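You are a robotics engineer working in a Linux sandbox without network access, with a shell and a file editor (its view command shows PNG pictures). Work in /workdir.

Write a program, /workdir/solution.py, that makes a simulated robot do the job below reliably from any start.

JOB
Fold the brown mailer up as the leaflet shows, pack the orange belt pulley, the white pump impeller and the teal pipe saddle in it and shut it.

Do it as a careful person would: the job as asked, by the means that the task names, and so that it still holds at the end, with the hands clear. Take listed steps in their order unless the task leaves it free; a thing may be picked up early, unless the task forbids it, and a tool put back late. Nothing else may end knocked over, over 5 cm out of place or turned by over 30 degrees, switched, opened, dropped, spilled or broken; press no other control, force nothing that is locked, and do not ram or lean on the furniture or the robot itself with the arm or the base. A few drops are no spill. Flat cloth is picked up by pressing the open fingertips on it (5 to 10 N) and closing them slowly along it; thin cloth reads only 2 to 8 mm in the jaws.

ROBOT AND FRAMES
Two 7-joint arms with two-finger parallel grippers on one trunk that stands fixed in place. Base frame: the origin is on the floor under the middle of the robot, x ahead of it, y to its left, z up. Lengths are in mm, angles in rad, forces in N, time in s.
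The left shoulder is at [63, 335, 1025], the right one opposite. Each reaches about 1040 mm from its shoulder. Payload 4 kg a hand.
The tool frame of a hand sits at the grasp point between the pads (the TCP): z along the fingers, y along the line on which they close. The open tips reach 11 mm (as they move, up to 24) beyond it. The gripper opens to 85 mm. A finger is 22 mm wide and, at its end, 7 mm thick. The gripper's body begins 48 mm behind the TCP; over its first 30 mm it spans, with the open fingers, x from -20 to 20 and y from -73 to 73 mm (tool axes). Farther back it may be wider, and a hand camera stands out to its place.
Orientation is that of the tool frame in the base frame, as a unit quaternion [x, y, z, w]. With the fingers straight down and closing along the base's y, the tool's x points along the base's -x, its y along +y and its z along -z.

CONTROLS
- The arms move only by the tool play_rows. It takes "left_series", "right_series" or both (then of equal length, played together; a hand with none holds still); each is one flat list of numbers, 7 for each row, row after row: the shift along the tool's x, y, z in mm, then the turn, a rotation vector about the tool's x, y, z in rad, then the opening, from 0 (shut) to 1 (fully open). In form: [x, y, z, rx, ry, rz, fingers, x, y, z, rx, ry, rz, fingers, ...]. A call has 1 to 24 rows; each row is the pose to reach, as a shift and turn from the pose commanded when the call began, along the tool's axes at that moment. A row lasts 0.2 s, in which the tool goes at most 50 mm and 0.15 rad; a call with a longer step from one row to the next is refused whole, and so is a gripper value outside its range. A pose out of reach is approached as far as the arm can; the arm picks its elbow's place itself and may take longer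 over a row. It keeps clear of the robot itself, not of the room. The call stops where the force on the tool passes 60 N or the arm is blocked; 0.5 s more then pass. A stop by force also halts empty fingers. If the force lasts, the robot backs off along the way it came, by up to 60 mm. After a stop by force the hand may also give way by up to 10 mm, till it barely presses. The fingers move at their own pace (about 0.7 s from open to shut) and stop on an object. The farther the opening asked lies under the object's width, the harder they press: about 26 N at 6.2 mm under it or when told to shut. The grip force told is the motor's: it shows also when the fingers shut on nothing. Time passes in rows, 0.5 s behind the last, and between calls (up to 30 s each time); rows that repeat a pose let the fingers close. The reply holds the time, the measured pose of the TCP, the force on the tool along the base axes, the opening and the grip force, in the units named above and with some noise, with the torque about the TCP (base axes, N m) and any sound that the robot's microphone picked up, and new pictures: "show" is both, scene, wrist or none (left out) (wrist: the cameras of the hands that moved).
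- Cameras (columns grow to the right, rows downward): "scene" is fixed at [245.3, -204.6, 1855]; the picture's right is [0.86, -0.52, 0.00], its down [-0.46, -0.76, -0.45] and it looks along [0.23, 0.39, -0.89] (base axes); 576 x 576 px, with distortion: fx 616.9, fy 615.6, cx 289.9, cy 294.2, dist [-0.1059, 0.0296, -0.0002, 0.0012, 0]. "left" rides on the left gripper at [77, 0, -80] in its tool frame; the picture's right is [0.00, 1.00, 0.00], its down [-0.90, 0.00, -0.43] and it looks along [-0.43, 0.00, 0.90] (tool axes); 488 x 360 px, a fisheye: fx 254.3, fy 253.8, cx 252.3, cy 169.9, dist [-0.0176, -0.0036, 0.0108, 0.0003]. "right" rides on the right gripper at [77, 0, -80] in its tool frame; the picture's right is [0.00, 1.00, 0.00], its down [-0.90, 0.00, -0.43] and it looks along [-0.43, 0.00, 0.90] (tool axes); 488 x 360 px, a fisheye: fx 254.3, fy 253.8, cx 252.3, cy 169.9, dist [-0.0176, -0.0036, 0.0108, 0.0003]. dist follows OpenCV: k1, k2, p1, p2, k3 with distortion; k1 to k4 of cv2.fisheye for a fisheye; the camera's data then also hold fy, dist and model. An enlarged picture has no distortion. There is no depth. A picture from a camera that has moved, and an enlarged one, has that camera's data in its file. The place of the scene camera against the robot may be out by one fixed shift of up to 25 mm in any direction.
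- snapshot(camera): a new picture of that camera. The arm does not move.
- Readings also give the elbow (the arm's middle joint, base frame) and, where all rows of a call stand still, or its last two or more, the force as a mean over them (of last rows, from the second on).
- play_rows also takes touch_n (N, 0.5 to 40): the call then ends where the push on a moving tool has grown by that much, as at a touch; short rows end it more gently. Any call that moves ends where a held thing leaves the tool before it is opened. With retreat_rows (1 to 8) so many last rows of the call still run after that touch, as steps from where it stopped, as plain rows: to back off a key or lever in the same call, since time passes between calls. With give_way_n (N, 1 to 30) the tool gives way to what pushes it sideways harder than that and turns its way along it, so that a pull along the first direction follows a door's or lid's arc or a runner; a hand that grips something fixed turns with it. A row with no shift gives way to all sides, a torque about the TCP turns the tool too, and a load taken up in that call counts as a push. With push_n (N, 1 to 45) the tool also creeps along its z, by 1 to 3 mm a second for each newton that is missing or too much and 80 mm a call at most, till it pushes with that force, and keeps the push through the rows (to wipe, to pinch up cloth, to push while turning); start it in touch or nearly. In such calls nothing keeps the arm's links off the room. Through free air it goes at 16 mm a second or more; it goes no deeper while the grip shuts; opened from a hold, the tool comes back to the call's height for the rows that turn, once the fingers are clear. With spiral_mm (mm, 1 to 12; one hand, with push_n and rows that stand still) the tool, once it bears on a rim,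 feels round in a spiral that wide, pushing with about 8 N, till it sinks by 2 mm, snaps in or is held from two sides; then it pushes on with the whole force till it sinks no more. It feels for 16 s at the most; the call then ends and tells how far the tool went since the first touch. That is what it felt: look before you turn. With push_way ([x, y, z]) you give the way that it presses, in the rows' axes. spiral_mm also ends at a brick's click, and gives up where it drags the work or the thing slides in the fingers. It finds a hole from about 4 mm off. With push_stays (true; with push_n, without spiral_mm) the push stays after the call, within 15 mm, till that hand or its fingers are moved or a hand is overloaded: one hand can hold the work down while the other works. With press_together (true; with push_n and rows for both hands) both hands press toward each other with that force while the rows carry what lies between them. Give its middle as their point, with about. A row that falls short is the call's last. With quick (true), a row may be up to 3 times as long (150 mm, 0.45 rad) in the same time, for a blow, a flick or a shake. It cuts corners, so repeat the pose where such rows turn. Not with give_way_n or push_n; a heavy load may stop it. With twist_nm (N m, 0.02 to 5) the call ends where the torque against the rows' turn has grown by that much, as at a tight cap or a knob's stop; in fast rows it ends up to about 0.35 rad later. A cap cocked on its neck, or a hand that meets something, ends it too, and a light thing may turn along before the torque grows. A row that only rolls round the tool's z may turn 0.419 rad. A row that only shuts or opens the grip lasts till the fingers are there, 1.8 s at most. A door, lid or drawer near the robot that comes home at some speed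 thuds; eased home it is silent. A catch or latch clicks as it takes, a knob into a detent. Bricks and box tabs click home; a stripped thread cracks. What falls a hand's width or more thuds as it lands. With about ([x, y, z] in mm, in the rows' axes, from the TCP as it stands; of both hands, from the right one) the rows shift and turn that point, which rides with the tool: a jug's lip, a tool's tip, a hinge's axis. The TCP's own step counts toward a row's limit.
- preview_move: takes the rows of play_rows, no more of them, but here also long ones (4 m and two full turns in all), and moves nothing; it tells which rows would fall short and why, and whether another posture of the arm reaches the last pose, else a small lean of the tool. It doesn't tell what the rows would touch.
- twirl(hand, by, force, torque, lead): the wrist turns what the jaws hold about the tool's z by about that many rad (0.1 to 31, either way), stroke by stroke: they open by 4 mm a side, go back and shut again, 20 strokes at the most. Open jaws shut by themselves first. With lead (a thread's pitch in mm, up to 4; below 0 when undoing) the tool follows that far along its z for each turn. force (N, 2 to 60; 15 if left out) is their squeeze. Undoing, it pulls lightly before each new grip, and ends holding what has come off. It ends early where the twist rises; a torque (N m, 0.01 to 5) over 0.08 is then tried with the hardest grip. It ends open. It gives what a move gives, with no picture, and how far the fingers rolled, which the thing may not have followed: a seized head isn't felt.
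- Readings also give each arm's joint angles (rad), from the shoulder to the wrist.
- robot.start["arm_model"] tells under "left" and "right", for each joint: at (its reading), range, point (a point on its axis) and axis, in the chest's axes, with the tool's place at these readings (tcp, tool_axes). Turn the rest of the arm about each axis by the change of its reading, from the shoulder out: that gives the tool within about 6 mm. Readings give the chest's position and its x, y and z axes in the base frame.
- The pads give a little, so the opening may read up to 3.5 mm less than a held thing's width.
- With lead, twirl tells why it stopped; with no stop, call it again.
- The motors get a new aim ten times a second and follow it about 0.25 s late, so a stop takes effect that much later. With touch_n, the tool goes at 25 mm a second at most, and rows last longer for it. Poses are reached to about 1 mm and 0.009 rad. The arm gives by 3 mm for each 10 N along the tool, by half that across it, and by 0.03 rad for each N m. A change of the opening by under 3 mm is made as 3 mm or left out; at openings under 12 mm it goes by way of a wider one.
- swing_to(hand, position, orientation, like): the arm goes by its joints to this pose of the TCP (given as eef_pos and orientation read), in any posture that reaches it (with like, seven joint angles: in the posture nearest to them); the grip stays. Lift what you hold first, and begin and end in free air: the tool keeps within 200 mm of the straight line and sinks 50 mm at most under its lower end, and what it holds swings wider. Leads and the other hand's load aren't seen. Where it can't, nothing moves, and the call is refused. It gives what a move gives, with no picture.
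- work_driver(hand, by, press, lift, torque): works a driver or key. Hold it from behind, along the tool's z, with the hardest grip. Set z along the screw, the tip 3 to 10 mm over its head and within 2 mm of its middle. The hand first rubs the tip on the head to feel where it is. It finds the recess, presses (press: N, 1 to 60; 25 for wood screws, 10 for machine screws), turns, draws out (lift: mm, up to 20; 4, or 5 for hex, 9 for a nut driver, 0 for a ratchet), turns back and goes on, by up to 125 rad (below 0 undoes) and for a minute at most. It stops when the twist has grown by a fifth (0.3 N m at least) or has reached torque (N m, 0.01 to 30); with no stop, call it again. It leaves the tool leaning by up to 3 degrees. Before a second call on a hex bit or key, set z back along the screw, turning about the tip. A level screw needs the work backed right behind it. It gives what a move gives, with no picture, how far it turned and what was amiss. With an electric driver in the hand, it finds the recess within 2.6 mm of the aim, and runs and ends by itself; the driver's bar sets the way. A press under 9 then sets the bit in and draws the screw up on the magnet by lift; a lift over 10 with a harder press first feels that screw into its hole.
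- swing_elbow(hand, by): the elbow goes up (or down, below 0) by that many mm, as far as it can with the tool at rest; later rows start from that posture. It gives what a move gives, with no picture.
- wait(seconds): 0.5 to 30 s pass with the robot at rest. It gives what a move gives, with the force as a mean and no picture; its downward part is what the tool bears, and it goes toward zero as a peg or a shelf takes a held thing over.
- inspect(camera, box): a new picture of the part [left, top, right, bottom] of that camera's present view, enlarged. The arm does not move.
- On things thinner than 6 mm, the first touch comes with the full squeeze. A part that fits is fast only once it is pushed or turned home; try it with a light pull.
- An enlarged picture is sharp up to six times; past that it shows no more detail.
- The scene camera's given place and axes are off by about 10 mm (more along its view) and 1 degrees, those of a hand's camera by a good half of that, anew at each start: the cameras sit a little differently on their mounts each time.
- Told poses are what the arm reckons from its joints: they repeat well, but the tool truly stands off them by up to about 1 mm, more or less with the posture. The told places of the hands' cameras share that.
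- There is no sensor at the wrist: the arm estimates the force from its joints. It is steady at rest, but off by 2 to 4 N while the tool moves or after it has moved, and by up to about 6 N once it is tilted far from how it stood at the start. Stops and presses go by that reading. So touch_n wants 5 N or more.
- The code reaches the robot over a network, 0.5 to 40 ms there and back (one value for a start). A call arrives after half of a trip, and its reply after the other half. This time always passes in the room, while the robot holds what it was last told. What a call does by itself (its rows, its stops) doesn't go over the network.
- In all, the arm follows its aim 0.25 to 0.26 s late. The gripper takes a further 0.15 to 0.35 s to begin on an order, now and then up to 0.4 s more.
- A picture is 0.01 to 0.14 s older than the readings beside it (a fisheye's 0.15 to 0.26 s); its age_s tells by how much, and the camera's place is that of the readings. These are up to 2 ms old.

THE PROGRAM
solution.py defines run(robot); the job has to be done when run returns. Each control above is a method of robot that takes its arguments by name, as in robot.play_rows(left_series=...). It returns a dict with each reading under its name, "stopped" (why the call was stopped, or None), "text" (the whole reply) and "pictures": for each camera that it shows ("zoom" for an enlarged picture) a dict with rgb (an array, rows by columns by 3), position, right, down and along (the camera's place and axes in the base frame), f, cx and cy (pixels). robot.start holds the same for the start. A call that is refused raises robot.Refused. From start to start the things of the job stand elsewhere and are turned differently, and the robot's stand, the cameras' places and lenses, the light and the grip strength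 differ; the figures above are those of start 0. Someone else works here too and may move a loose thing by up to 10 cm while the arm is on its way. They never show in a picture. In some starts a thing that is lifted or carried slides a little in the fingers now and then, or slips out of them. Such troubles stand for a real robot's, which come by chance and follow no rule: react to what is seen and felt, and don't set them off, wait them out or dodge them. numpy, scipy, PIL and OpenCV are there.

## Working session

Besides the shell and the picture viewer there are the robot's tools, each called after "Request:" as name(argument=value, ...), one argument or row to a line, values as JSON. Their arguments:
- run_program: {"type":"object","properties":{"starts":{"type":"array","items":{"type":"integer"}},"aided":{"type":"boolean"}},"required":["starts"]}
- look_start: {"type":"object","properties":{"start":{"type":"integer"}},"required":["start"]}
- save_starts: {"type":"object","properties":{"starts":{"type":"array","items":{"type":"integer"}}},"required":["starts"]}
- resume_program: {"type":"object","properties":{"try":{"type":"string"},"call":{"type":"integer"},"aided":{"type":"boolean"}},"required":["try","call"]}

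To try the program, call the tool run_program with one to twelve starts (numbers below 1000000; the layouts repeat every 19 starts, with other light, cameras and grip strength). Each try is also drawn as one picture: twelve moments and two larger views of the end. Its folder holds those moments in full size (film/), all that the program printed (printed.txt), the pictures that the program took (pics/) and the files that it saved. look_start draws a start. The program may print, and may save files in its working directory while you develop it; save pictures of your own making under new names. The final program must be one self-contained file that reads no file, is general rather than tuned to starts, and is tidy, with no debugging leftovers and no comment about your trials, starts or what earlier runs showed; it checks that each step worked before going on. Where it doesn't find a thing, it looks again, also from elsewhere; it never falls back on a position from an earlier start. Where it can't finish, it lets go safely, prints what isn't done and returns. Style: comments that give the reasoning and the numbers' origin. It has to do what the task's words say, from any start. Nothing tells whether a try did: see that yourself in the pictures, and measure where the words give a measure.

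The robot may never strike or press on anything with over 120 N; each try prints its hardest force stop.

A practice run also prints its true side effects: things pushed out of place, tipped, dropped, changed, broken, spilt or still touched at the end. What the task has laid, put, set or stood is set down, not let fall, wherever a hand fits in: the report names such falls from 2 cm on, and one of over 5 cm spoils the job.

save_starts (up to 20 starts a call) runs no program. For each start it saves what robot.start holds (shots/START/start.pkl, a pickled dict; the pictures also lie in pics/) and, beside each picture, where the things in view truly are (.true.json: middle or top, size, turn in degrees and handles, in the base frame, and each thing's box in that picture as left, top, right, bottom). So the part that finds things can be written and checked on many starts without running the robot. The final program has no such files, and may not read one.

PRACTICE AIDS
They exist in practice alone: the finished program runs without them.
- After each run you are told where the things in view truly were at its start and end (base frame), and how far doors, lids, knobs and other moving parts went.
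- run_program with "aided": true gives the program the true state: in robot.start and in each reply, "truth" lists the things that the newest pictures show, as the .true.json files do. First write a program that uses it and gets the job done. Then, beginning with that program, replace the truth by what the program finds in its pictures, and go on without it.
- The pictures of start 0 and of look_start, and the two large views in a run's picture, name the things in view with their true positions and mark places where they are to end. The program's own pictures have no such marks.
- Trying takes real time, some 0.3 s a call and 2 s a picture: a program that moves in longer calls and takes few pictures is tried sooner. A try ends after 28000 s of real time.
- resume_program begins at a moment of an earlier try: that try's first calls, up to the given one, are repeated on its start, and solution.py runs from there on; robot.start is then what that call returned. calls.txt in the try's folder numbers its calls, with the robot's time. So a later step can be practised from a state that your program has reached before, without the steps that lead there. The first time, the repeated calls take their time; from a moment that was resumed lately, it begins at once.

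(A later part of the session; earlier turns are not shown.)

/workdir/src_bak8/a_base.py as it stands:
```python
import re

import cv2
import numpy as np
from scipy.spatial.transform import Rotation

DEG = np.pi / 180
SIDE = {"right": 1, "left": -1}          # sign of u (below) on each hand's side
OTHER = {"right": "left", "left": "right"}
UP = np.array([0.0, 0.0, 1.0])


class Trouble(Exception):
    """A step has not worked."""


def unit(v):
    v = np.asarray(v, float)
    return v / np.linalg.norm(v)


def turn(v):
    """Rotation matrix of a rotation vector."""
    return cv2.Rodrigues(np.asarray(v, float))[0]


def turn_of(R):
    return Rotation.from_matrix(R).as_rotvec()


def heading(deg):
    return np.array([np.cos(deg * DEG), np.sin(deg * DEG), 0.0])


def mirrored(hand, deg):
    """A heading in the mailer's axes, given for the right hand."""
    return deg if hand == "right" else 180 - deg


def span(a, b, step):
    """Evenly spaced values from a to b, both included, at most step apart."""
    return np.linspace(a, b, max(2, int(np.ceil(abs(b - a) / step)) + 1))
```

```bash
cd /workdir && cat src/a_base.py src/b_mailer.py src/c_arms.py
```

```text
"""Fold a roll-end mailer from its flat blank, pack three parts in it and shut it.

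The program keeps a model of the mailer: its place and the angle of every crease. The hands'
cameras bring it up to date before each fold, by fitting its silhouette to the card that they see,
and every pose of a hand is worked out from it. The scene camera is not used, as its place is known
too roughly for 3 mm card. Card springs back by nearly half, so each crease is bent well past its
final angle, while the other hand holds the mailer.

Lengths are in mm, and angles in degrees unless they are a joint's.
"""
import re
from functools import partial

import cv2
import numpy as np
from scipy.spatial.transform import Rotation

DEG = np.pi / 180
SIDE = {"right": 1, "left": -1}          # sign of u (below) on each hand's side
OTHER = {"right": "left", "left": "right"}
UP = np.array([0.0, 0.0, 1.0])


class Trouble(Exception):
    """A step has not worked."""


def unit(v):
    v = np.asarray(v, float)
    return v / np.linalg.norm(v)


def turn(v):
    """Rotation matrix of a rotation vector."""
    return cv2.Rodrigues(np.asarray(v, float))[0]


def turn_of(R):
    return Rotation.from_matrix(R).as_rotvec()


def heading(deg):
    return np.array([np.cos(deg * DEG), np.sin(deg * DEG), 0.0])


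def mirrored(hand, deg):
    """A heading in the mailer's axes, given for the right hand."""
    return deg if hand == "right" else 180 - deg


def span(a, b, step):
    """Evenly spaced values from a to b, both included, at most step apart."""
    return np.linspace(a, b, max(2, int(np.ceil(abs(b - a) / step)) + 1))


# ---------------------------------------------------------------- the mailer
# Its own axes: u along the long side, v toward the lid, z up from the table,
# with the origin under the middle of the floor panel. All sizes were measured
# on the flat blank.

CARD = 3.0
FLOOR_U, FLOOR_V = 88.3, 51.5            # creases round the floor
WALL = 68.0                              # crease to crease, all four walls
EAR_U, WING_U = 85.0, 77.0               # creases of the ears and the lid's wings
TOP_U, INNER_U = FLOOR_U + WALL, FLOOR_U + WALL + 7.0
LID_V, TUCK_V = FLOOR_V + WALL, 219.0


def both_sides(half):
    return half + [(-u, v) for u, v in half[::-1]]


def cut_panels():
    """name: (parent, point on the crease, its axis, outline on the flat blank)."""
    panels = {
        "floor": (None, None, None, both_sides([(FLOOR_U, -FLOOR_V), (FLOOR_U, FLOOR_V)])),
        "front": ("floor", (0, -FLOOR_V), (-1, 0), both_sides([(86.5, -LID_V), (86.5, -FLOOR_V)])),
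        "back": ("floor", (0, FLOOR_V), (1, 0), both_sides([(86.5, FLOOR_V), (86.5, LID_V)])),
        "lid": ("back", (0, LID_V), (1, 0), both_sides([(78.5, LID_V), (78.5, TUCK_V)])),
        "tuck": ("lid", (0, TUCK_V), (1, 0), both_sides(
            [(73.5, TUCK_V), (73.5, 259), (70.5, 270), (62.5, 278), (51.5, 281)])),
    }
    ear = [(EAR_U, 53.5), (131, 53.5), (135, 57), (135, 100), (110, 115.5), (EAR_U, 116.5)]
    flaps = [
        ("front ear", "front", EAR_U, [(u, -v) for u, v in ear[::-1]]),
        ("back ear", "back", EAR_U, ear),
        ("wing", "lid", WING_U, [(WING_U, 121), (86, 121.5), (100, 125.5), (113, 134),
                                 (126, 147), (138.5, 163.5), (138.5, 191), (WING_U, 213)]),
        ("outer", "floor", FLOOR_U, [(FLOOR_U, -52.5), (TOP_U, -52.5), (TOP_U, 52.5), (FLOOR_U, 52.5)]),
        ("top", "outer", TOP_U, [(TOP_U, -48), (INNER_U, -48), (INNER_U, 48), (TOP_U, 48)]),
        ("inner", "top", INNER_U, [(INNER_U, -48), (231, -45), (231, 45), (INNER_U, 48)]),
    ]
    for hand, s in SIDE.items():
        for name, parent, at, outline in flaps:
            if parent in ("outer", "top"):
                parent = f"{hand} {parent}"
            panels[f"{hand} {name}"] = (parent, (s * at, 0), (0, -s),
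                                        [(s * u, v) for u, v in outline[::s]])
    return panels


PANELS = cut_panels()
CREASES = [name for name in PANELS if name != "floor"]
RIM = np.array([(*point, 0.0) for *_, outline in PANELS.values()
                for a, b in zip(outline, outline[1:] + outline[:1]) for point in np.linspace(a, b, 4)])


class Mailer:
    """Where the mailer lies, and the angle of each crease (degrees from flat)."""

    def __init__(self, origin, yaw, angles=None):
        self.origin = np.array(origin, float)
        self.yaw = float(yaw)
        self.angles = dict.fromkeys(CREASES, 0.0)
        self.angles.update(angles or {})
        self.axes = turn(UP * self.yaw * DEG)
        self.frames = {"floor": (self.axes, self.at(0, 0, CARD / 2))}

    def bent(self, angles):
        return Mailer(self.origin, self.yaw, {**self.angles, **angles})

    def moved(self, shift, yaw=0.0):
        return Mailer(self.origin + shift, self.yaw + yaw, self.angles)

    def at(self, u, v, z):
        return self.origin + self.axes @ np.array([u, v, z], float)

    def local(self, point):
        return (point - self.origin) @ self.axes

    def between(self, goal, k):
        return self.moved((goal.origin - self.origin) * k, (goal.yaw - self.yaw) * k)

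    def frame(self, name):
        """Turn and shift that take flat (u, v, height over the card's middle) to the base frame."""
        if name not in self.frames:
            parent, point, axis, _ = PANELS[name]
            R, t = self.frame(parent)
            fold = turn(np.array([*axis, 0.0]) * self.angles[name] * DEG)
            point = np.array([*point, 0.0])
            self.frames[name] = R @ fold, t + R @ (point - fold @ point)
        return self.frames[name]

    def on(self, name, u, v, height=0.0):
        R, t = self.frame(name)
        return t + R @ np.array([u, v, height], float)

    def outline(self, name, height=0.0):
        R, t = self.frame(name)
        return np.array([(u, v, height) for u, v in PANELS[name][3]]) @ R.T + t

    def corners(self):
        """The corners of each panel, on both of its faces."""
        return [np.vstack([self.outline(name, h * CARD / 2) for h in (1, -1)]) for name in PANELS]

    def clearance(self, balls):
        """The least distance from some balls to the panels' rims."""
        outlines = [self.outline(name) for name in PANELS]
        rims = np.vstack([np.linspace(o, np.roll(o, 1, axis=0), 9).reshape(-1, 3) for o in outlines])
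        return np.min(np.linalg.norm(rims[:, None] - balls[:, :3], axis=2) - balls[:, 3])

    def attitude(self, lean, toward, camera):
        """As attitude(), with the headings counted from u."""
        return attitude(lean, toward + self.yaw, camera + self.yaw)

    def pose(self, point, lean=0, toward=0, camera=90, gap=0):
        return Pose(self.at(*point), self.attitude(lean, toward, camera), gap)

    def behind(self, name, u, v, axes):
        """The pose of a shut hand that touches the back of a panel at (u, v). The tip's edge or
        corner that stands out most does the touching."""
        normal = self.frame(name)[0][:, 2]
        facing, half = normal @ axes[:, :2], np.array([FINGER_X, FINGER_Y])
        contact = axes[:, :2] @ (np.clip(4 * facing, -1, 1) * half)
        contact += normal * (np.abs(facing) @ half - contact @ normal)
        return Pose(self.on(name, u, v, -CARD / 2) - contact, axes)


# ------------------------------------------------------------------ the arms

FINGER_X, FINGER_Y = 11.0, 6.6           # half width and thickness of a fingertip
OPEN = 85.0
FINGERS_DOWN = np.diag([1.0, -1.0, -1.0])


def finger_reach(gap):
    """How far the tips stand beyond the TCP: they swing on 57.5 mm links, from 11 (open) to 24."""
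    return np.sqrt(57.5 ** 2 - (gap / 2 - 5.5) ** 2) - 33.2


def attitude(lean, toward, camera):
    """Tool axes of a hand that leans from upright by lean toward a heading; camera is the
    heading of its camera before it leans (degrees)."""
    return turn(heading(toward + 90) * lean * DEG) @ turn(UP * camera * DEG) @ FINGERS_DOWN


class Pose:
    """A hand's pose: the point between its fingertips' ends, its axes and the jaws' gap."""

    def __init__(self, tip, axes, gap=0.0):
        self.tip, self.axes, self.gap = np.array(tip, float), axes, float(gap)

    @property
    def tcp(self):
        return self.tip - self.axes[:, 2] * finger_reach(self.gap)

    def moved(self, shift):
        return Pose(self.tip + shift, self.axes, self.gap)

    def back(self, distance):
        return self.moved(-distance * self.axes[:, 2])

    def jaws(self, gap):
        return Pose(self.tip, self.axes, gap)

    def raised(self, z):
        return self.moved(UP * max(0.0, z - self.tip[2]))

    def upright(self):
        axis = np.cross(UP, self.axes[:, 2])
        lean = np.arccos(np.clip(-self.axes[2, 2], -1, 1))
        return Pose(self.tip, turn(axis / np.sinc(lean / np.pi)) @ self.axes, self.gap)

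    def hinged(self, point, axis, deg):
        R = turn(axis * deg * DEG)
        return Pose(point + R @ (self.tip - point), R @ self.axes, self.gap)

    def riding(self, mailer, goal):
        """The same hold on a mailer that has gone to goal."""
        return self.hinged(mailer.origin, UP, goal.yaw - mailer.yaw).moved(goal.origin - mailer.origin)


def gaze(eye, target, camera):
    """The pose of an open hand whose camera, at eye, has target a little above the picture's
    middle, where the fingers do not hide it."""
    axes = attitude(0, 0, camera)
    ray, wanted = axes @ [-np.sin(16 * DEG), 0, np.cos(16 * DEG)], unit(target - eye)
    axis = np.cross(ray, wanted)
    axes = turn(axis * np.arccos(ray @ wanted) / np.linalg.norm(axis)) @ axes
    return Pose(eye + axes @ [-77, 0, 80 + finger_reach(OPEN)], axes, OPEN)


def hand_balls(pose):
    """Rows of x, y, z, radius: balls that cover a hand, with some room for a camera's error."""
    half, tip = pose.gap / 2, finger_reach(pose.gap)
    balls = [(0, 0, -75, 36), (83, 0, -92, 28), (55, 0, -165, 55)]
    balls += [(0, 0, z, 52) for z in range(-125, -330, -40)]
    for s in (1, -1):
        balls += [(0, s * (half + 3), tip - back, 15) for back in (6, 18, 30)]
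        balls += [(0, s * (half + 16), tip - 50, 23), (0, s * (half / 2 + 28), -62, 27)]
    balls = np.array(balls, float)
    return np.c_[balls[:, :3] @ pose.axes.T + pose.tcp, balls[:, 3]]


class Chain:
    """Kinematics of one arm, from the model that the robot gives."""

    def __init__(self, start, hand):
        model = start["arm_model"][hand]
        chest, at = np.array(start["chest axes"]).T, np.array(start["chest position"])
        self.side = SIDE[hand]
        self.zero, self.stops = np.array(model["at"]), np.array(model["range"])[:, 1]
        self.points = np.array(model["point"]) @ chest.T + at
        self.axes = np.array([unit(chest @ a) for a in model["axis"]])
        self.tcp = chest @ model["tcp"] + at
        self.tool = Rotation.from_matrix(chest @ np.array(model["tool_axes"]).T).as_matrix()

    def wrist(self, pose):
        return pose.tcp - np.linalg.norm(self.tcp - self.points[5]) * pose.axes[:, 2]

    def slack(self, pose):
        """How far the wrist is inside its range, 250 to 730 mm from the shoulder."""
        return 240 - abs(np.linalg.norm(self.wrist(pose) - self.points[1]) - 490)

    def roll(self, pose):
        """The camera's heading, counted from the line out from the shoulder. The wrist's stop lies
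        near 180 degrees."""
        out, camera = pose.tip - self.points[1], pose.axes[:, 0]
        return np.arctan2(np.cross(out, camera)[2], out[:2] @ camera[:2]) / DEG

    def rolling(self, start, goal):
        """A way that turns the hand about the upright without passing that stop."""
        roll = (self.roll(start) - self.roll(goal)) * DEG
        return [Pose(goal.tip + (start.tip - goal.tip) * k, turn(UP * roll * k) @ goal.axes, goal.gap)
                for k in (2 / 3, 1 / 3, 0)]

    def posture(self, pose, swivel):
        """Joint angles for a pose, with the elbow swivelled outward from the top by so many
        degrees. Each pair of joints points one link: upper arm, forearm, hand."""
        shoulder, elbow, wrist = self.points[1::2]
        upper, fore = np.linalg.norm(elbow - shoulder), np.linalg.norm(wrist - elbow)
        reach = self.wrist(pose) - shoulder
        distance, line = np.linalg.norm(reach), unit(reach)
        along = min(upper, (distance ** 2 + upper ** 2 - fore ** 2) / (2 * distance))
        aside = turn(line * self.side * swivel * DEG) @ unit(UP - line * line[2])
        first = line * along + aside * np.sqrt(upper ** 2 - along ** 2)
        links = [(self.axes[2] * (self.axes[2] @ (elbow - shoulder)), first),
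                 (self.axes[4] * (self.axes[4] @ (wrist - elbow)), reach - first),
                 (self.tool[:, 2], pose.axes[:, 2])]
        links = [link for link in links for _ in range(2)] + [(self.tool[:, 0], pose.axes[:, 0])]
        R, turns = np.eye(3), []
        for axis, (link, goal) in zip(self.axes, links):
            a, b = np.cross(axis, link), np.cross(axis, R.T @ goal)
            turns.append(np.arctan2(axis @ np.cross(a, b), a @ b))
            R = R @ turn(axis * turns[-1])
        return (self.zero + turns + np.pi) % (2 * np.pi) - np.pi

    def margin(self, joints, poses):
        """How near the joints come to their stops (rad) if the hand goes on through these poses
        by the least joint motion, as it does in rows. A low elbow counts as a stop, too."""
        least, poses = np.inf, list(poses)
        for _ in range(600):
            R, t, points, axes = np.eye(3), np.zeros(3), [], []
            for point, axis, angle in zip(self.points, self.axes, joints - self.zero):
                points.append(R @ point + t)
                axes.append(R @ axis)
                R = R @ turn(axis * angle)
                t = points[-1] - R @ point
            least = min(least, *np.delete(self.stops - np.abs(joints), 3), (points[3][2] - 900) / 200)
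            tcp = R @ self.tcp + t
            error = np.r_[(poses[0].tcp - tcp) / 300, turn_of(poses[0].axes @ (R @ self.tool).T)]
            if np.linalg.norm(error) < 0.03:
                poses.pop(0)
            if not poses or least < -0.3:
                break
            slopes = np.hstack([np.cross(axes, tcp - points) / 300, axes]).T
            joints = joints + slopes.T @ np.linalg.solve(slopes @ slopes.T + 1e-4 * np.eye(6),
                                                         error * min(1, 0.07 / np.linalg.norm(error)))
        return least

    def postures(self, poses):
        """Postures for the first pose, those first that suit the way through the others."""
        ranked = []
        for swivel in (25, 45, 10, 65, -5, 85, -20, -35):
            joints = self.posture(poses[0], swivel)
            ranked.append((self.margin(joints, poses), joints))
            if ranked[-1][0] > 0.45:
                break
        return [joints for _, joints in sorted(ranked, key=lambda pair: -pair[0])]


class Hands:
    """Moves both hands through poses given in the base frame."""

    def __init__(self, robot):
        self.robot = robot
        self.now = robot.start
        self.chains = {hand: Chain(robot.start, hand) for hand in SIDE}
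        self.aim, self.clicks = {}, 0
        for hand in SIDE:
            self.take_reading(hand, self.now[f"{hand}_grip_width"])

    def call(self, control, **arguments):
        reply = getattr(self.robot, control)(**arguments)
        if "left_eef_pos" in reply:
            self.now = reply
            self.clicks += "heard: click" in reply["text"]
        return reply

    def measured(self, hand, gap=None):
        axes = Rotation.from_quat(self.now[f"{hand}_orientation"]).as_matrix()
        gap = min(OPEN, self.now[f"{hand}_grip_width"]) if gap is None else gap
        return Pose(self.now[f"{hand}_eef_pos"] + axes[:, 2] * finger_reach(gap), axes, gap)

    def take_reading(self, hand, gap):
        self.aim[hand] = self.measured(hand, min(gap, OPEN))

    def rows_through(self, ways, step):
        """Poses 0.2 s apart along the ways, which the hands follow in step with each other."""
        rows = {hand: [] for hand in ways}
        last = {hand: self.aim[hand] for hand in ways}
        for i in range(max(map(len, ways.values()))):
            goal = {hand: way[min(i, len(way) - 1)] for hand, way in ways.items()}
            twist = {hand: turn_of(last[hand].axes.T @ goal[hand].axes) for hand in ways}
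            n = int(np.ceil(max(max(np.linalg.norm(goal[h].tip - last[h].tip) / step,
                                    np.linalg.norm(twist[h]) / 0.13,
                                    abs(goal[h].gap - last[h].gap) / 20, 0.5) for h in ways)))
            for hand in ways:
                a, b = last[hand], goal[hand]
                rows[hand] += [Pose(a.tip + (b.tip - a.tip) * k, a.axes @ turn(twist[hand] * k),
                                    a.gap + (b.gap - a.gap) * k) for k in np.arange(1, n + 1) / n]
            last = goal
        return rows

    def go(self, ways, step=30.0, loose=False, roughly=False, **options):
        """Follow ways ({hand: [poses]}) at step mm a row. True if a touch ended the move.
        Loose moves fold card between open jaws, where it may come and go as it likes.
        Rough ones are in free air, and may end where the arm reaches no farther."""
        rows = self.rows_through(ways, step)
        while any(rows.values()):
            series = {}
            for hand, poses in rows.items():
                base = self.aim[hand]
                series[f"{hand}_series"] = [
                    float(x) for p in poses[:24]
                    for x in (*base.axes.T @ (p.tcp - base.tcp), *turn_of(base.axes.T @ p.axes),
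                              p.gap / OPEN)]
            reply = self.call("play_rows", **series, **options)
            stopped = reply["stopped"] or "".join(
                line for line in reply["text"].split("\n") if "out of reach" in line)
            if not stopped:
                self.aim.update({hand: poses[:24][-1] for hand, poses in rows.items()})
                rows = {hand: poses[24:] for hand, poses in rows.items()}
                continue
            row = re.search(r"row (\d+)", stopped)
            done = min(int(row.group(1)) if row else 1, *map(len, rows.values()))
            # A stop sets the aim of both hands to where they are, so an idle hand has to press anew.
            left = {hand: rows[hand][done - 1:] if hand in rows else [self.aim[hand]] for hand in SIDE}
            for hand, poses in left.items():
                self.take_reading(hand, poses[0].gap)
            if "touch_n" in options and "as much as was asked" in stopped:
                return True
            if roughly and "out of reach" in stopped:
                return False
            if not (loose and "left the tool" in stopped):
                raise Trouble(stopped)
            rows = self.rows_through(left, step)
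        return False

    def move(self, hand, *poses, **options):
        return self.go({hand: list(poses)}, **options)

    def jaws(self, hand, gap, **options):
        """Open or shut with the tips at rest. The fingers begin up to 0.75 s late."""
        self.move(hand, *[self.aim[hand].jaws(gap)] * 4, **options)

    def width(self, hand):
        return self.now[f"{hand}_grip_width"]

    def holds_card(self, hand, thickness=CARD):
        """The pads give a little, and a flap that lies aslant keeps them apart."""
        return 0.6 * thickness - 0.3 < self.width(hand) < thickness + 4

    def wait(self, seconds):
        self.call("wait", seconds=seconds)

    def swing(self, hand, pose, *later):
        """Go to a pose by the joints. Rows alone let a joint drift into its stop, so each piece
        of work begins in a posture that suits its later poses."""
        for joints in self.chains[hand].postures([pose, *later])[:3]:
            try:
                self.call("swing_to", hand=hand, position=pose.tcp.tolist(), like=joints.tolist(),
                          orientation=Rotation.from_matrix(pose.axes).as_quat().tolist())
                break
            except self.robot.Refused as refusal:
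                print(f"{hand} arm cannot swing: {refusal}")
        self.take_reading(hand, self.aim[hand].gap)
        self.move(hand, pose)

    def balls(self):
        """Balls that cover both hands and forearms."""
        balls = []
        for hand in SIDE:
            pose = self.measured(hand)
            forearm = np.linspace(self.chains[hand].wrist(pose), self.now[f"{hand}_elbow"], 6)
            balls += [hand_balls(pose), np.c_[forearm, [70] * 6]]
        return np.vstack(balls)
```

```bash
cd /workdir && cat src/f_job.py src/h_sides.py
```

```text
# ------------------------------------------------------------------- the job

SQUARE = -90.0                           # the mailer is worked on with its lid away from the robot
FIRST_GRIP = 65.0                        # angle at which the front wall is first taken
WALK = 138.0, 118.0                      # the floor's and the front wall's angle as the back crease is set


class Job:
    def __init__(self, robot):
        self.hands = Hands(robot)
        self.cameras = {hand: Camera() for hand in SIDE}
        self.box = self.room = self.edge = None
        self.bench = None                # where the mailer is put for packing and closing
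        self.taken_from = None           # the grip on the part that is being carried

    # ---- getting about and looking

    def station(self, hand, axes=attitude(0, 0, 0), gap=OPEN):
        """A place out at the hand's own side of the mailer and higher than it, where the arm may
        swing. A hand that leans outward stays nearer."""
        out = np.array([0.0, -SIDE[hand], 0.0])
        tip = self.box.origin + out * (380 + 120 * axes[:, 2] @ out) + UP * 290
        tip[0] = np.clip(tip[0], 400, 470)
        return Pose(tip, axes, gap)

    def retire(self, hand):
        pose = self.hands.aim[hand].upright()
        self.hands.move(hand, self.station(hand, pose.axes, pose.gap), step=40, roughly=True)

    def ready(self, hand, *poses):
        """Turn a hand at its station for work that runs through these poses, and back."""
        self.retire(hand)
        start, end = (self.station(hand, pose.axes, pose.gap) for pose in (poses[0], poses[-1].upright()))
        self.hands.swing(hand, start, *poses, end)

    def view(self, hand, camera):
        """From here a hand sees the whole mailer, at a slant that shows how its flaps stand."""
        return self.box.pose((0, 10, 45), 42, mirrored(hand, 0), camera).back(235)

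    def peek(self, hand, camera, poses, creases=()):
        """Get ready for work at the hand's own side, and stop on the way in for a look."""
        self.ready(hand, self.view(hand, camera), *poses)
        self.hands.move(hand, self.view(hand, camera), step=40)
        self.look(hand, creases=creases)

    def until_folded(self, hand, creases, least, yielding):
        """Repeat a loop's body till its creases are seen to have kept at least so many degrees.
        The yielding ones may have shifted on the way."""
        for _ in range(3):
            yield
            self.hands.move(hand, self.view(hand, 90), step=40)
            pictures = self.look(hand, creases=yielding + creases)
            self.box = search_angles(pictures, self.box, creases)
            st('kept '+err(self))
            if min(self.box.angles[name] for name in creases) > least:
                return
        raise Trouble(f"the {' or the '.join(creases)} does not stay folded")

    def slack(self, hand, *poses):
        return min(self.hands.chains[hand].slack(pose) for pose in poses)

    def photo(self, hand):
        self.hands.wait(0.5)             # a picture may be a quarter of a second old
        shot = self.hands.call("snapshot", camera=hand)["pictures"][hand]
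        balls = self.hands.balls()
        if self.taken_from:
            balls = np.vstack([balls, [*self.hands.aim["right"].tip, 32]])
        return Picture(shot, self.cameras[hand], balls)

    def look(self, *hands, creases=()):
        """Bring the model up to date with what these hands see. If it does not match, search
        wider, and then again from farther off."""
        for farther in (0, 90):
            if farther:
                self.hands.go({hand: [self.hands.aim[hand].back(farther)] for hand in hands})
            pictures = [self.photo(hand) for hand in hands]
            box = self.box
            for wide in (False, True):
                if wide:
                    box = search_pose(pictures, self.box, 120, (-24, -12, 0, 12, 24))
                    box = search_angles(pictures, fit(pictures, box, levels=(6,)), creases)
                box = fit(pictures, box, creases)
                LOOK(self,pictures,box,wide,farther)
                if np.mean([agreement(picture, box) for picture in pictures]) > 0.75:
                    self.box = box
                    return pictures
        raise Trouble("the mailer does not look as it should")

    def survey(self):
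        """Find the blank, the table's height and edge and the free room, and calibrate the cameras."""
        hands, cameras = self.hands, list(self.cameras.values())
        for height in (440, 520, 480):
            for hand, s in SIDE.items():
                spot = np.array([480, 70 - s * 220, USUAL_TABLE])
                hands.swing(hand, gaze(spot + [-40, -s * 80, height], spot, 0))
            wide = [self.photo(hand) for hand in SIDE]
            self.box = fit(wide, find_blank(wide), height=True)
            if max(agreement(picture, self.box) for picture in wide) < 0.3:
                continue
            near = self.look_round()
            self.box = fit(near, self.box, height=True, cameras=cameras)
            if min(agreement(picture, self.box) for picture in near) > 0.7:
                break
            for camera in cameras:       # the blank has not lain still
                camera.mount = np.zeros(6)
        else:
            raise Trouble("the flat mailer was not found")
        self.box = self.box.moved(UP * (self.feel_table() - self.box.origin[2]))
        self.box = fit(near, self.box, cameras=cameras, levels=(3, 1))
        self.edge = front_edge(wide + near, self.box)
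        self.room = Room(wide + near, self.box, self.edge)

    def look_round(self):
        """Seen with the hand turned three ways, the blank shows how each camera is mounted."""
        pictures, middle = [], self.box.at(0, 50, 0)
        for hand, s in SIDE.items():
            self.hands.swing(OTHER[hand], self.station(OTHER[hand]))
            home = unit((self.hands.chains[hand].points[1] - middle) * [1, 1, 0])
            for camera in (0, -s * 65, s * 85):
                for nearer in range(40, 300, 20):
                    pose = gaze(middle + UP * 350 + home * nearer + heading(camera) * 30, middle, camera)
                    if self.slack(hand, pose) > 30:
                        break
                self.hands.swing(hand, pose)
                pictures.append(self.photo(hand))
        return pictures

    def feel_table(self):
        """The pictures give the table's height only to 5 mm; a touch on the floor panel does better."""
        spot = Pose(self.box.origin, attitude(0, 0, 0))
        self.hands.swing("left", spot.back(150))
        self.hands.move("left", spot.back(20))
        if not self.hands.move("left", spot.back(-12), step=2, touch_n=6):
            raise Trouble("the table was not felt")
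        height = self.hands.measured("left").tip[2] - CARD
        self.hands.move("left", spot.back(150))
        return height

    # ---- finding room

    def crowding(self, way, points=RIM):
        """How much points of the mailer lack of 15 mm of room on a way, and of 25 at its end."""
        room = [self.room.clearance(points @ box.axes.T + box.origin) for box in way]
        return 4 * max(15 - min(room), 0) + 2 * max(25 - room[-1], 0)

    def want(self, poses):
        """How much the arms lack of an easy reach to these poses ({hand: [poses]})."""
        least = np.array([self.slack(hand, *poses[hand]) for hand in poses])
        return np.sum(0.2 * np.maximum(50 - least, 0) + 3 * np.maximum(15 - least, 0))

    def square_at(self, x, y):
        return Mailer([x, y, self.box.origin[2]], SQUARE, self.box.angles)

    # ---- the ears and the sides
    # One hand holds the front wall upright, and the mailer with it; the other folds at its own side.

    def make_room_for_sides(self):
        swept = np.vstack([RIM[np.abs(RIM[:, 1]) < 55],
                           [(s * u, v, 0) for s in (1, -1) for u, v in ((270, 15), (270, -15), (100, 170))]])

        def poses(box):
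            ends = {hand: [box.pose((s * 60, 0, 25), 12, -90), box.pose((s * 262, 0, 12), 55, mirrored(hand, 0))]
                    for hand, s in SIDE.items()}
            ends["right"].append(self.lowered(box, self.upright_grip(box, "right"))[-1])
            return ends

        self.carry("right", self.find_place(
            [(x, y, 0.1 * abs(x - 450) + 0.03 * abs(y - 160))
             for x in range(405, 500, 15) for y in range(60, 340, 10)], poses, swept))

    @staticmethod
    def behind_back_wall(box, hand, angle):
        """The finger comes in from the side, under the lid, and moves to the middle as the wall
        goes over, where its push does not twist the mailer."""
        u, height, lean, toward = (np.interp(angle, [92, 135], ends)
                                   for ends in ([66, 10], [50, 61], [55, 30], [22, 70]))
        return box.bent({"back": angle}).behind(
            "back", SIDE[hand] * u, FLOOR_V + height, box.attitude(lean, mirrored(hand, toward), 90))

    @staticmethod
    def lowered(box, grip):
        """The way of a hand that takes the upright front wall down to 50 degrees."""
        return [grip.hinged(box.at(0, -FLOOR_V, CARD / 2), box.axes[:, 0], a) for a in span(0, 40, 8)]

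    def overbend_back_wall(self):
        """To stand upright later, the wall has to go past 150 degrees once. That bends its ears
        back and takes about 25 N, for which the arm gives by 15 degrees."""
        hands = self.hands

        def pushed(first, last):
            return [self.behind_back_wall(self.box, "left", a) for a in span(first, last, 8)]

        self.peek("left", 90, pushed(50, 170) + pushed(170, 60), ["back"])
        if self.box.angles["back"] < 45:
            raise Trouble("the back wall has not come up")
        lowered = self.lowered(self.box, hands.aim["right"])
        start = pushed(self.box.angles["back"] - 14, 90)[0]
        hands.go({"right": lowered, "left": [start.moved(self.box.axes @ [-90, 20, 0])]})
        hands.move("left", start, step=25)
        hands.move("left", *pushed(self.box.angles["back"] - 14, 170), step=8)
        hands.wait(6)
        st('overbent')
        # The ears now stand back, so the hand leaves behind them.
        hands.move("left", *pushed(170, 70), step=8)
        st('released')
        behind = hands.aim["left"].moved(self.box.axes @ [0, 30, -15])
        hands.go({"right": lowered[::-1], "left": [behind, behind.moved(self.box.axes @ [-110, 0, 0])]}, step=25)
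        self.box = self.box.bent({"back": 76, "lid": -6, "left back ear": -18, "right back ear": -18})

    @staticmethod
    def upright_grip(box, hand):
        """Slanted outward, to leave the middle to the other hand. Both cameras are on the left,
        far from the wrists' stops."""
        u, aslant = (32, 28) if hand == "right" else (-49, 27)
        return box.pose((u, -FLOOR_V, 41), aslant, mirrored(hand, 0), 180)

    def hand_over(self, hand):
        """The front wall would spring back, so the other hand lets go only when this one holds."""
        hands, other = self.hands, OTHER[hand]
        grip = self.upright_grip(self.box, hand).jaws(32)
        self.ready(hand, grip)
        hands.move(hand, grip.back(110), step=40)
        hands.move(hand, grip, step=15)
        hands.jaws(hand, 0)
        if not hands.holds_card(hand):
            raise Trouble("the front wall is not in the jaws")
        self.let_go(other)

    def let_go(self, hand):
        self.hands.jaws(hand, max(30, self.hands.width(hand)), loose=True)
        self.hands.move(hand, self.hands.aim[hand].back(110), loose=True)
        self.retire(hand)

    def fold_ears(self, hand):
        """Each ear is pushed round to 160 degrees and springs back to about 92."""
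        hands, s = self.hands, SIDE[hand]
        walls = {f"{hand} front ear": -FLOOR_V - 14, f"{hand} back ear": FLOOR_V + 14}

        def pushing(name, angle):
            return self.box.bent({name: angle}).behind(
                name, s * (EAR_U + 38), walls[name], self.box.attitude(55, mirrored(hand, 0), 90))

        self.peek(hand, 90, [pushing(name, a) for name in walls for a in (-20, 160, 65)],
                  ["back", "lid", f"{hand} back ear"])
        st('peek '+err(self))
        aside = self.box.axes @ [s * 48, 0, 15]
        for _ in self.until_folded(hand, list(walls), 60, ["back", "lid"]):
            for name in walls:
                first = min(self.box.angles[name], 20) - 20
                hands.move(hand, pushing(name, first).moved(aside), step=40)
                hands.move(hand, *[pushing(name, a) for a in span(first, 160, 10)], step=10)
                hands.wait(4)
                hands.move(hand, *[pushing(name, a) for a in span(160, 65, 10)],
                           pushing(name, 65).moved(aside), step=10)
                self.box = self.box.bent({name: 91})

    def nudge_back_wall(self, hand):
        """Friction holds a crease anywhere within 7 degrees of its rest. The back wall is set to the
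        upper end, or its ear would prop up the side wall's top."""
        hands, aside = self.hands, self.box.axes @ [SIDE[hand] * 90, 10, 0]
        way = [self.behind_back_wall(self.box, hand, a) for a in span(60, 92, 8)]
        hands.move(hand, self.box.pose((SIDE[hand] * 180, 10, 50), 55, mirrored(hand, 0), 90),
                   way[0].moved(aside), way[0], step=25)
        hands.move(hand, *way, step=6)
        st('nudged')
        hands.wait(2)
        hands.move(hand, *way[:1:-1], step=4)
        hands.move(hand, way[2].moved(aside), step=25)
        self.box = self.box.bent({"back": 86})

    def side_axes(self, hand, lean):
        """Leaning outward, or else 12 degrees to the front to clear the lid."""
        forward = turn(self.box.axes[:, 0] * np.interp(lean, [0, 55], [12, 0]) * DEG)
        return forward @ self.box.attitude(lean, mirrored(hand, 0), -90)

    def finger(self, hand, u, z, lean, gap=0.0):
        """The pose with the outer finger's end at (u, z), halfway along the hand's side."""
        inward = self.box.axes @ [-SIDE[hand] * np.cos(lean * DEG), 0, np.sin(lean * DEG)]
        return Pose(self.box.at(SIDE[hand] * u, 0, z) + inward * gap / 2, self.side_axes(hand, lean), gap)

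    def curl_side(self, hand):
        """An open finger would be folded in by the stiff new creases, so the shut tip breaks them first."""
        hands, s, holder = self.hands, SIDE[hand], OTHER[hand]
        outer, top, inner = (f"{hand} {name}" for name in ("outer", "top", "inner"))

        def finger(*place):
            return self.finger(hand, *place)

        def curling(a, b, c, r, lean):
            return self.box.bent({outer: a, top: b, inner: c}).behind(
                inner, s * (INNER_U + r), 0, self.side_axes(hand, lean))

        self.peek(hand, -90, [finger(262, 12, 55), finger(47, 109, 55), finger(45, 40, 15), finger(47, 109, 55),
                              finger(150, 50, 55), finger(70, 76, 50), finger(62, 40, 0), finger(84, 14, 0)],
                  ["back", "lid"])
        st('peek '+err(self))
        box, grip = self.box, hands.aim[holder]

        def rolled(angle):
            return grip.hinged(box.at(-s * FLOOR_U, 0, CARD / 2), -s * box.axes[:, 1], angle)

        # The holder rolls the mailer a little, so that a finger gets under the side. At this lean
        # the knuckle stays 30 mm over the table, clear of the parts.
        hands.go({hand: [finger(262, 90, 45), finger(258, 20, 50)], holder: [grip, rolled(12)]}, step=35)
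        st('rolled')
        hands.move(hand, finger(214, 20, 50), step=15)
        hands.go({hand: [finger(210, 35, 55), curling(20, 12, 10, 50, 55)], holder: [rolled(6), grip]}, step=8)
        curl = [(35, 15, 12, 49, 55), (50, 19, 15, 48, 55), (70, 24, 19, 46, 55), (90, 30, 24, 45, 55),
                (90, 50, 40, 44, 40), (90, 65, 52, 44, 25), (90, 80, 62, 44, 15)]
        hands.move(hand, *[curling(*stage) for stage in curl], step=11)
        st('curled')
        hands.wait(3)
        hands.move(hand, *[curling(*stage) for stage in (curl[-2], curl[-3], (75, 40, 35, 44, 55))], step=17)

    def lock_side(self, hand):
        """Roll the side over the ears and send its tab home. True if it clicked."""
        hands, s, clicks = self.hands, SIDE[hand], self.hands.clicks

        def finger(*place):
            return self.finger(hand, *place)

        def raising(angle, r, gap, lean):
            point = self.box.bent({f"{hand} outer": angle}).on(f"{hand} outer", s * (FLOOR_U + r), 0, -2.7)
            u, _, z = self.box.local(point)
            return finger(s * u, z, lean, gap)

        hands.move(hand, finger(130, 125, 55), finger(185, 125, 55), raising(28, 120, 64, 55), step=17)
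        # The outer finger stands the wall up; the inner one comes down on the flap and draws it in.
        hands.move(hand, *[raising(*stage) for stage in (
            (30, 80, 70, 55), (35, 52, 70, 55), (50, 50, 70, 55), (65, 50, 70, 55), (75, 48, 70, 50),
            (85, 48, 70, 50), (91, 48, 70, 50), (91, 44, 64, 25), (91, 38, 56, 0))], step=8, loose=True)
        st('l0')
        # The tab rubs over the floor on its way to the slot, and jams unless pushed from close by.
        hands.move(hand, *[finger(91, z, 0, gap) for gap, z in (
            (50, 33), (44, 27), (44, 23), (37, 18), (31, 14), (31, 13), (26, 13), (22, 13), (18, 13), (14, 13))],
            step=6, loose=True)
        for _ in range(4):
            hands.move(hand, finger(90, 14, 0, 14), loose=True)
            hands.move(hand, *[finger(90, 14, 0, 10).jaws(0)] * 6, loose=True)
            st('shut')
            if hands.width(hand) < 12:
                break
            hands.jaws(hand, hands.width(hand) + 4, loose=True)
        hands.jaws(hand, 30, loose=True)
        hands.move(hand, hands.aim[hand].back(90), loose=True)
        above = Pose(self.box.at(s * 84, -5, 100), self.side_axes(hand, 0))
        hands.move(hand, above, above, above, above.moved(-22 * UP), loose=True)
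        hands.move(hand, *[above.moved(-38 * UP)] * 2, step=3, loose=True)
        st('pressed')
        hands.move(hand, above.moved(30 * UP), loose=True)
        return hands.clicks > clicks

    def fold_side(self, hand):
        self.curl_side(hand)
        if not any(self.lock_side(hand) for _ in range(3)):
            raise Trouble(f"the {hand} side wall's tab did not click")
        self.box = self.box.bent({f"{hand} outer": 90, f"{hand} top": 93, f"{hand} inner": 87, "back": 89})

    @staticmethod
    def side_grip(box, hand):
        """Leaning forward, clear of the lid's wing."""
        return box.pose((SIDE[hand] * 85, -15, 46), 25, -90, -90)

    def take_side(self, hand):
        hands = self.hands
        for _ in range(3):
            self.peek(hand, -90, [self.side_grip(self.box, hand)], ["lid"])
            grip = self.side_grip(self.box, hand).jaws(34)
            hands.move(hand, grip.back(90), grip.back(45))
            if not hands.move(hand, grip, step=5, touch_n=15):
                hands.jaws(hand, 0)
            if hands.holds_card(hand, INNER_U - TOP_U + CARD):
                return
            self.let_go(hand)
        raise Trouble("the side wall is not in the jaws")
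```

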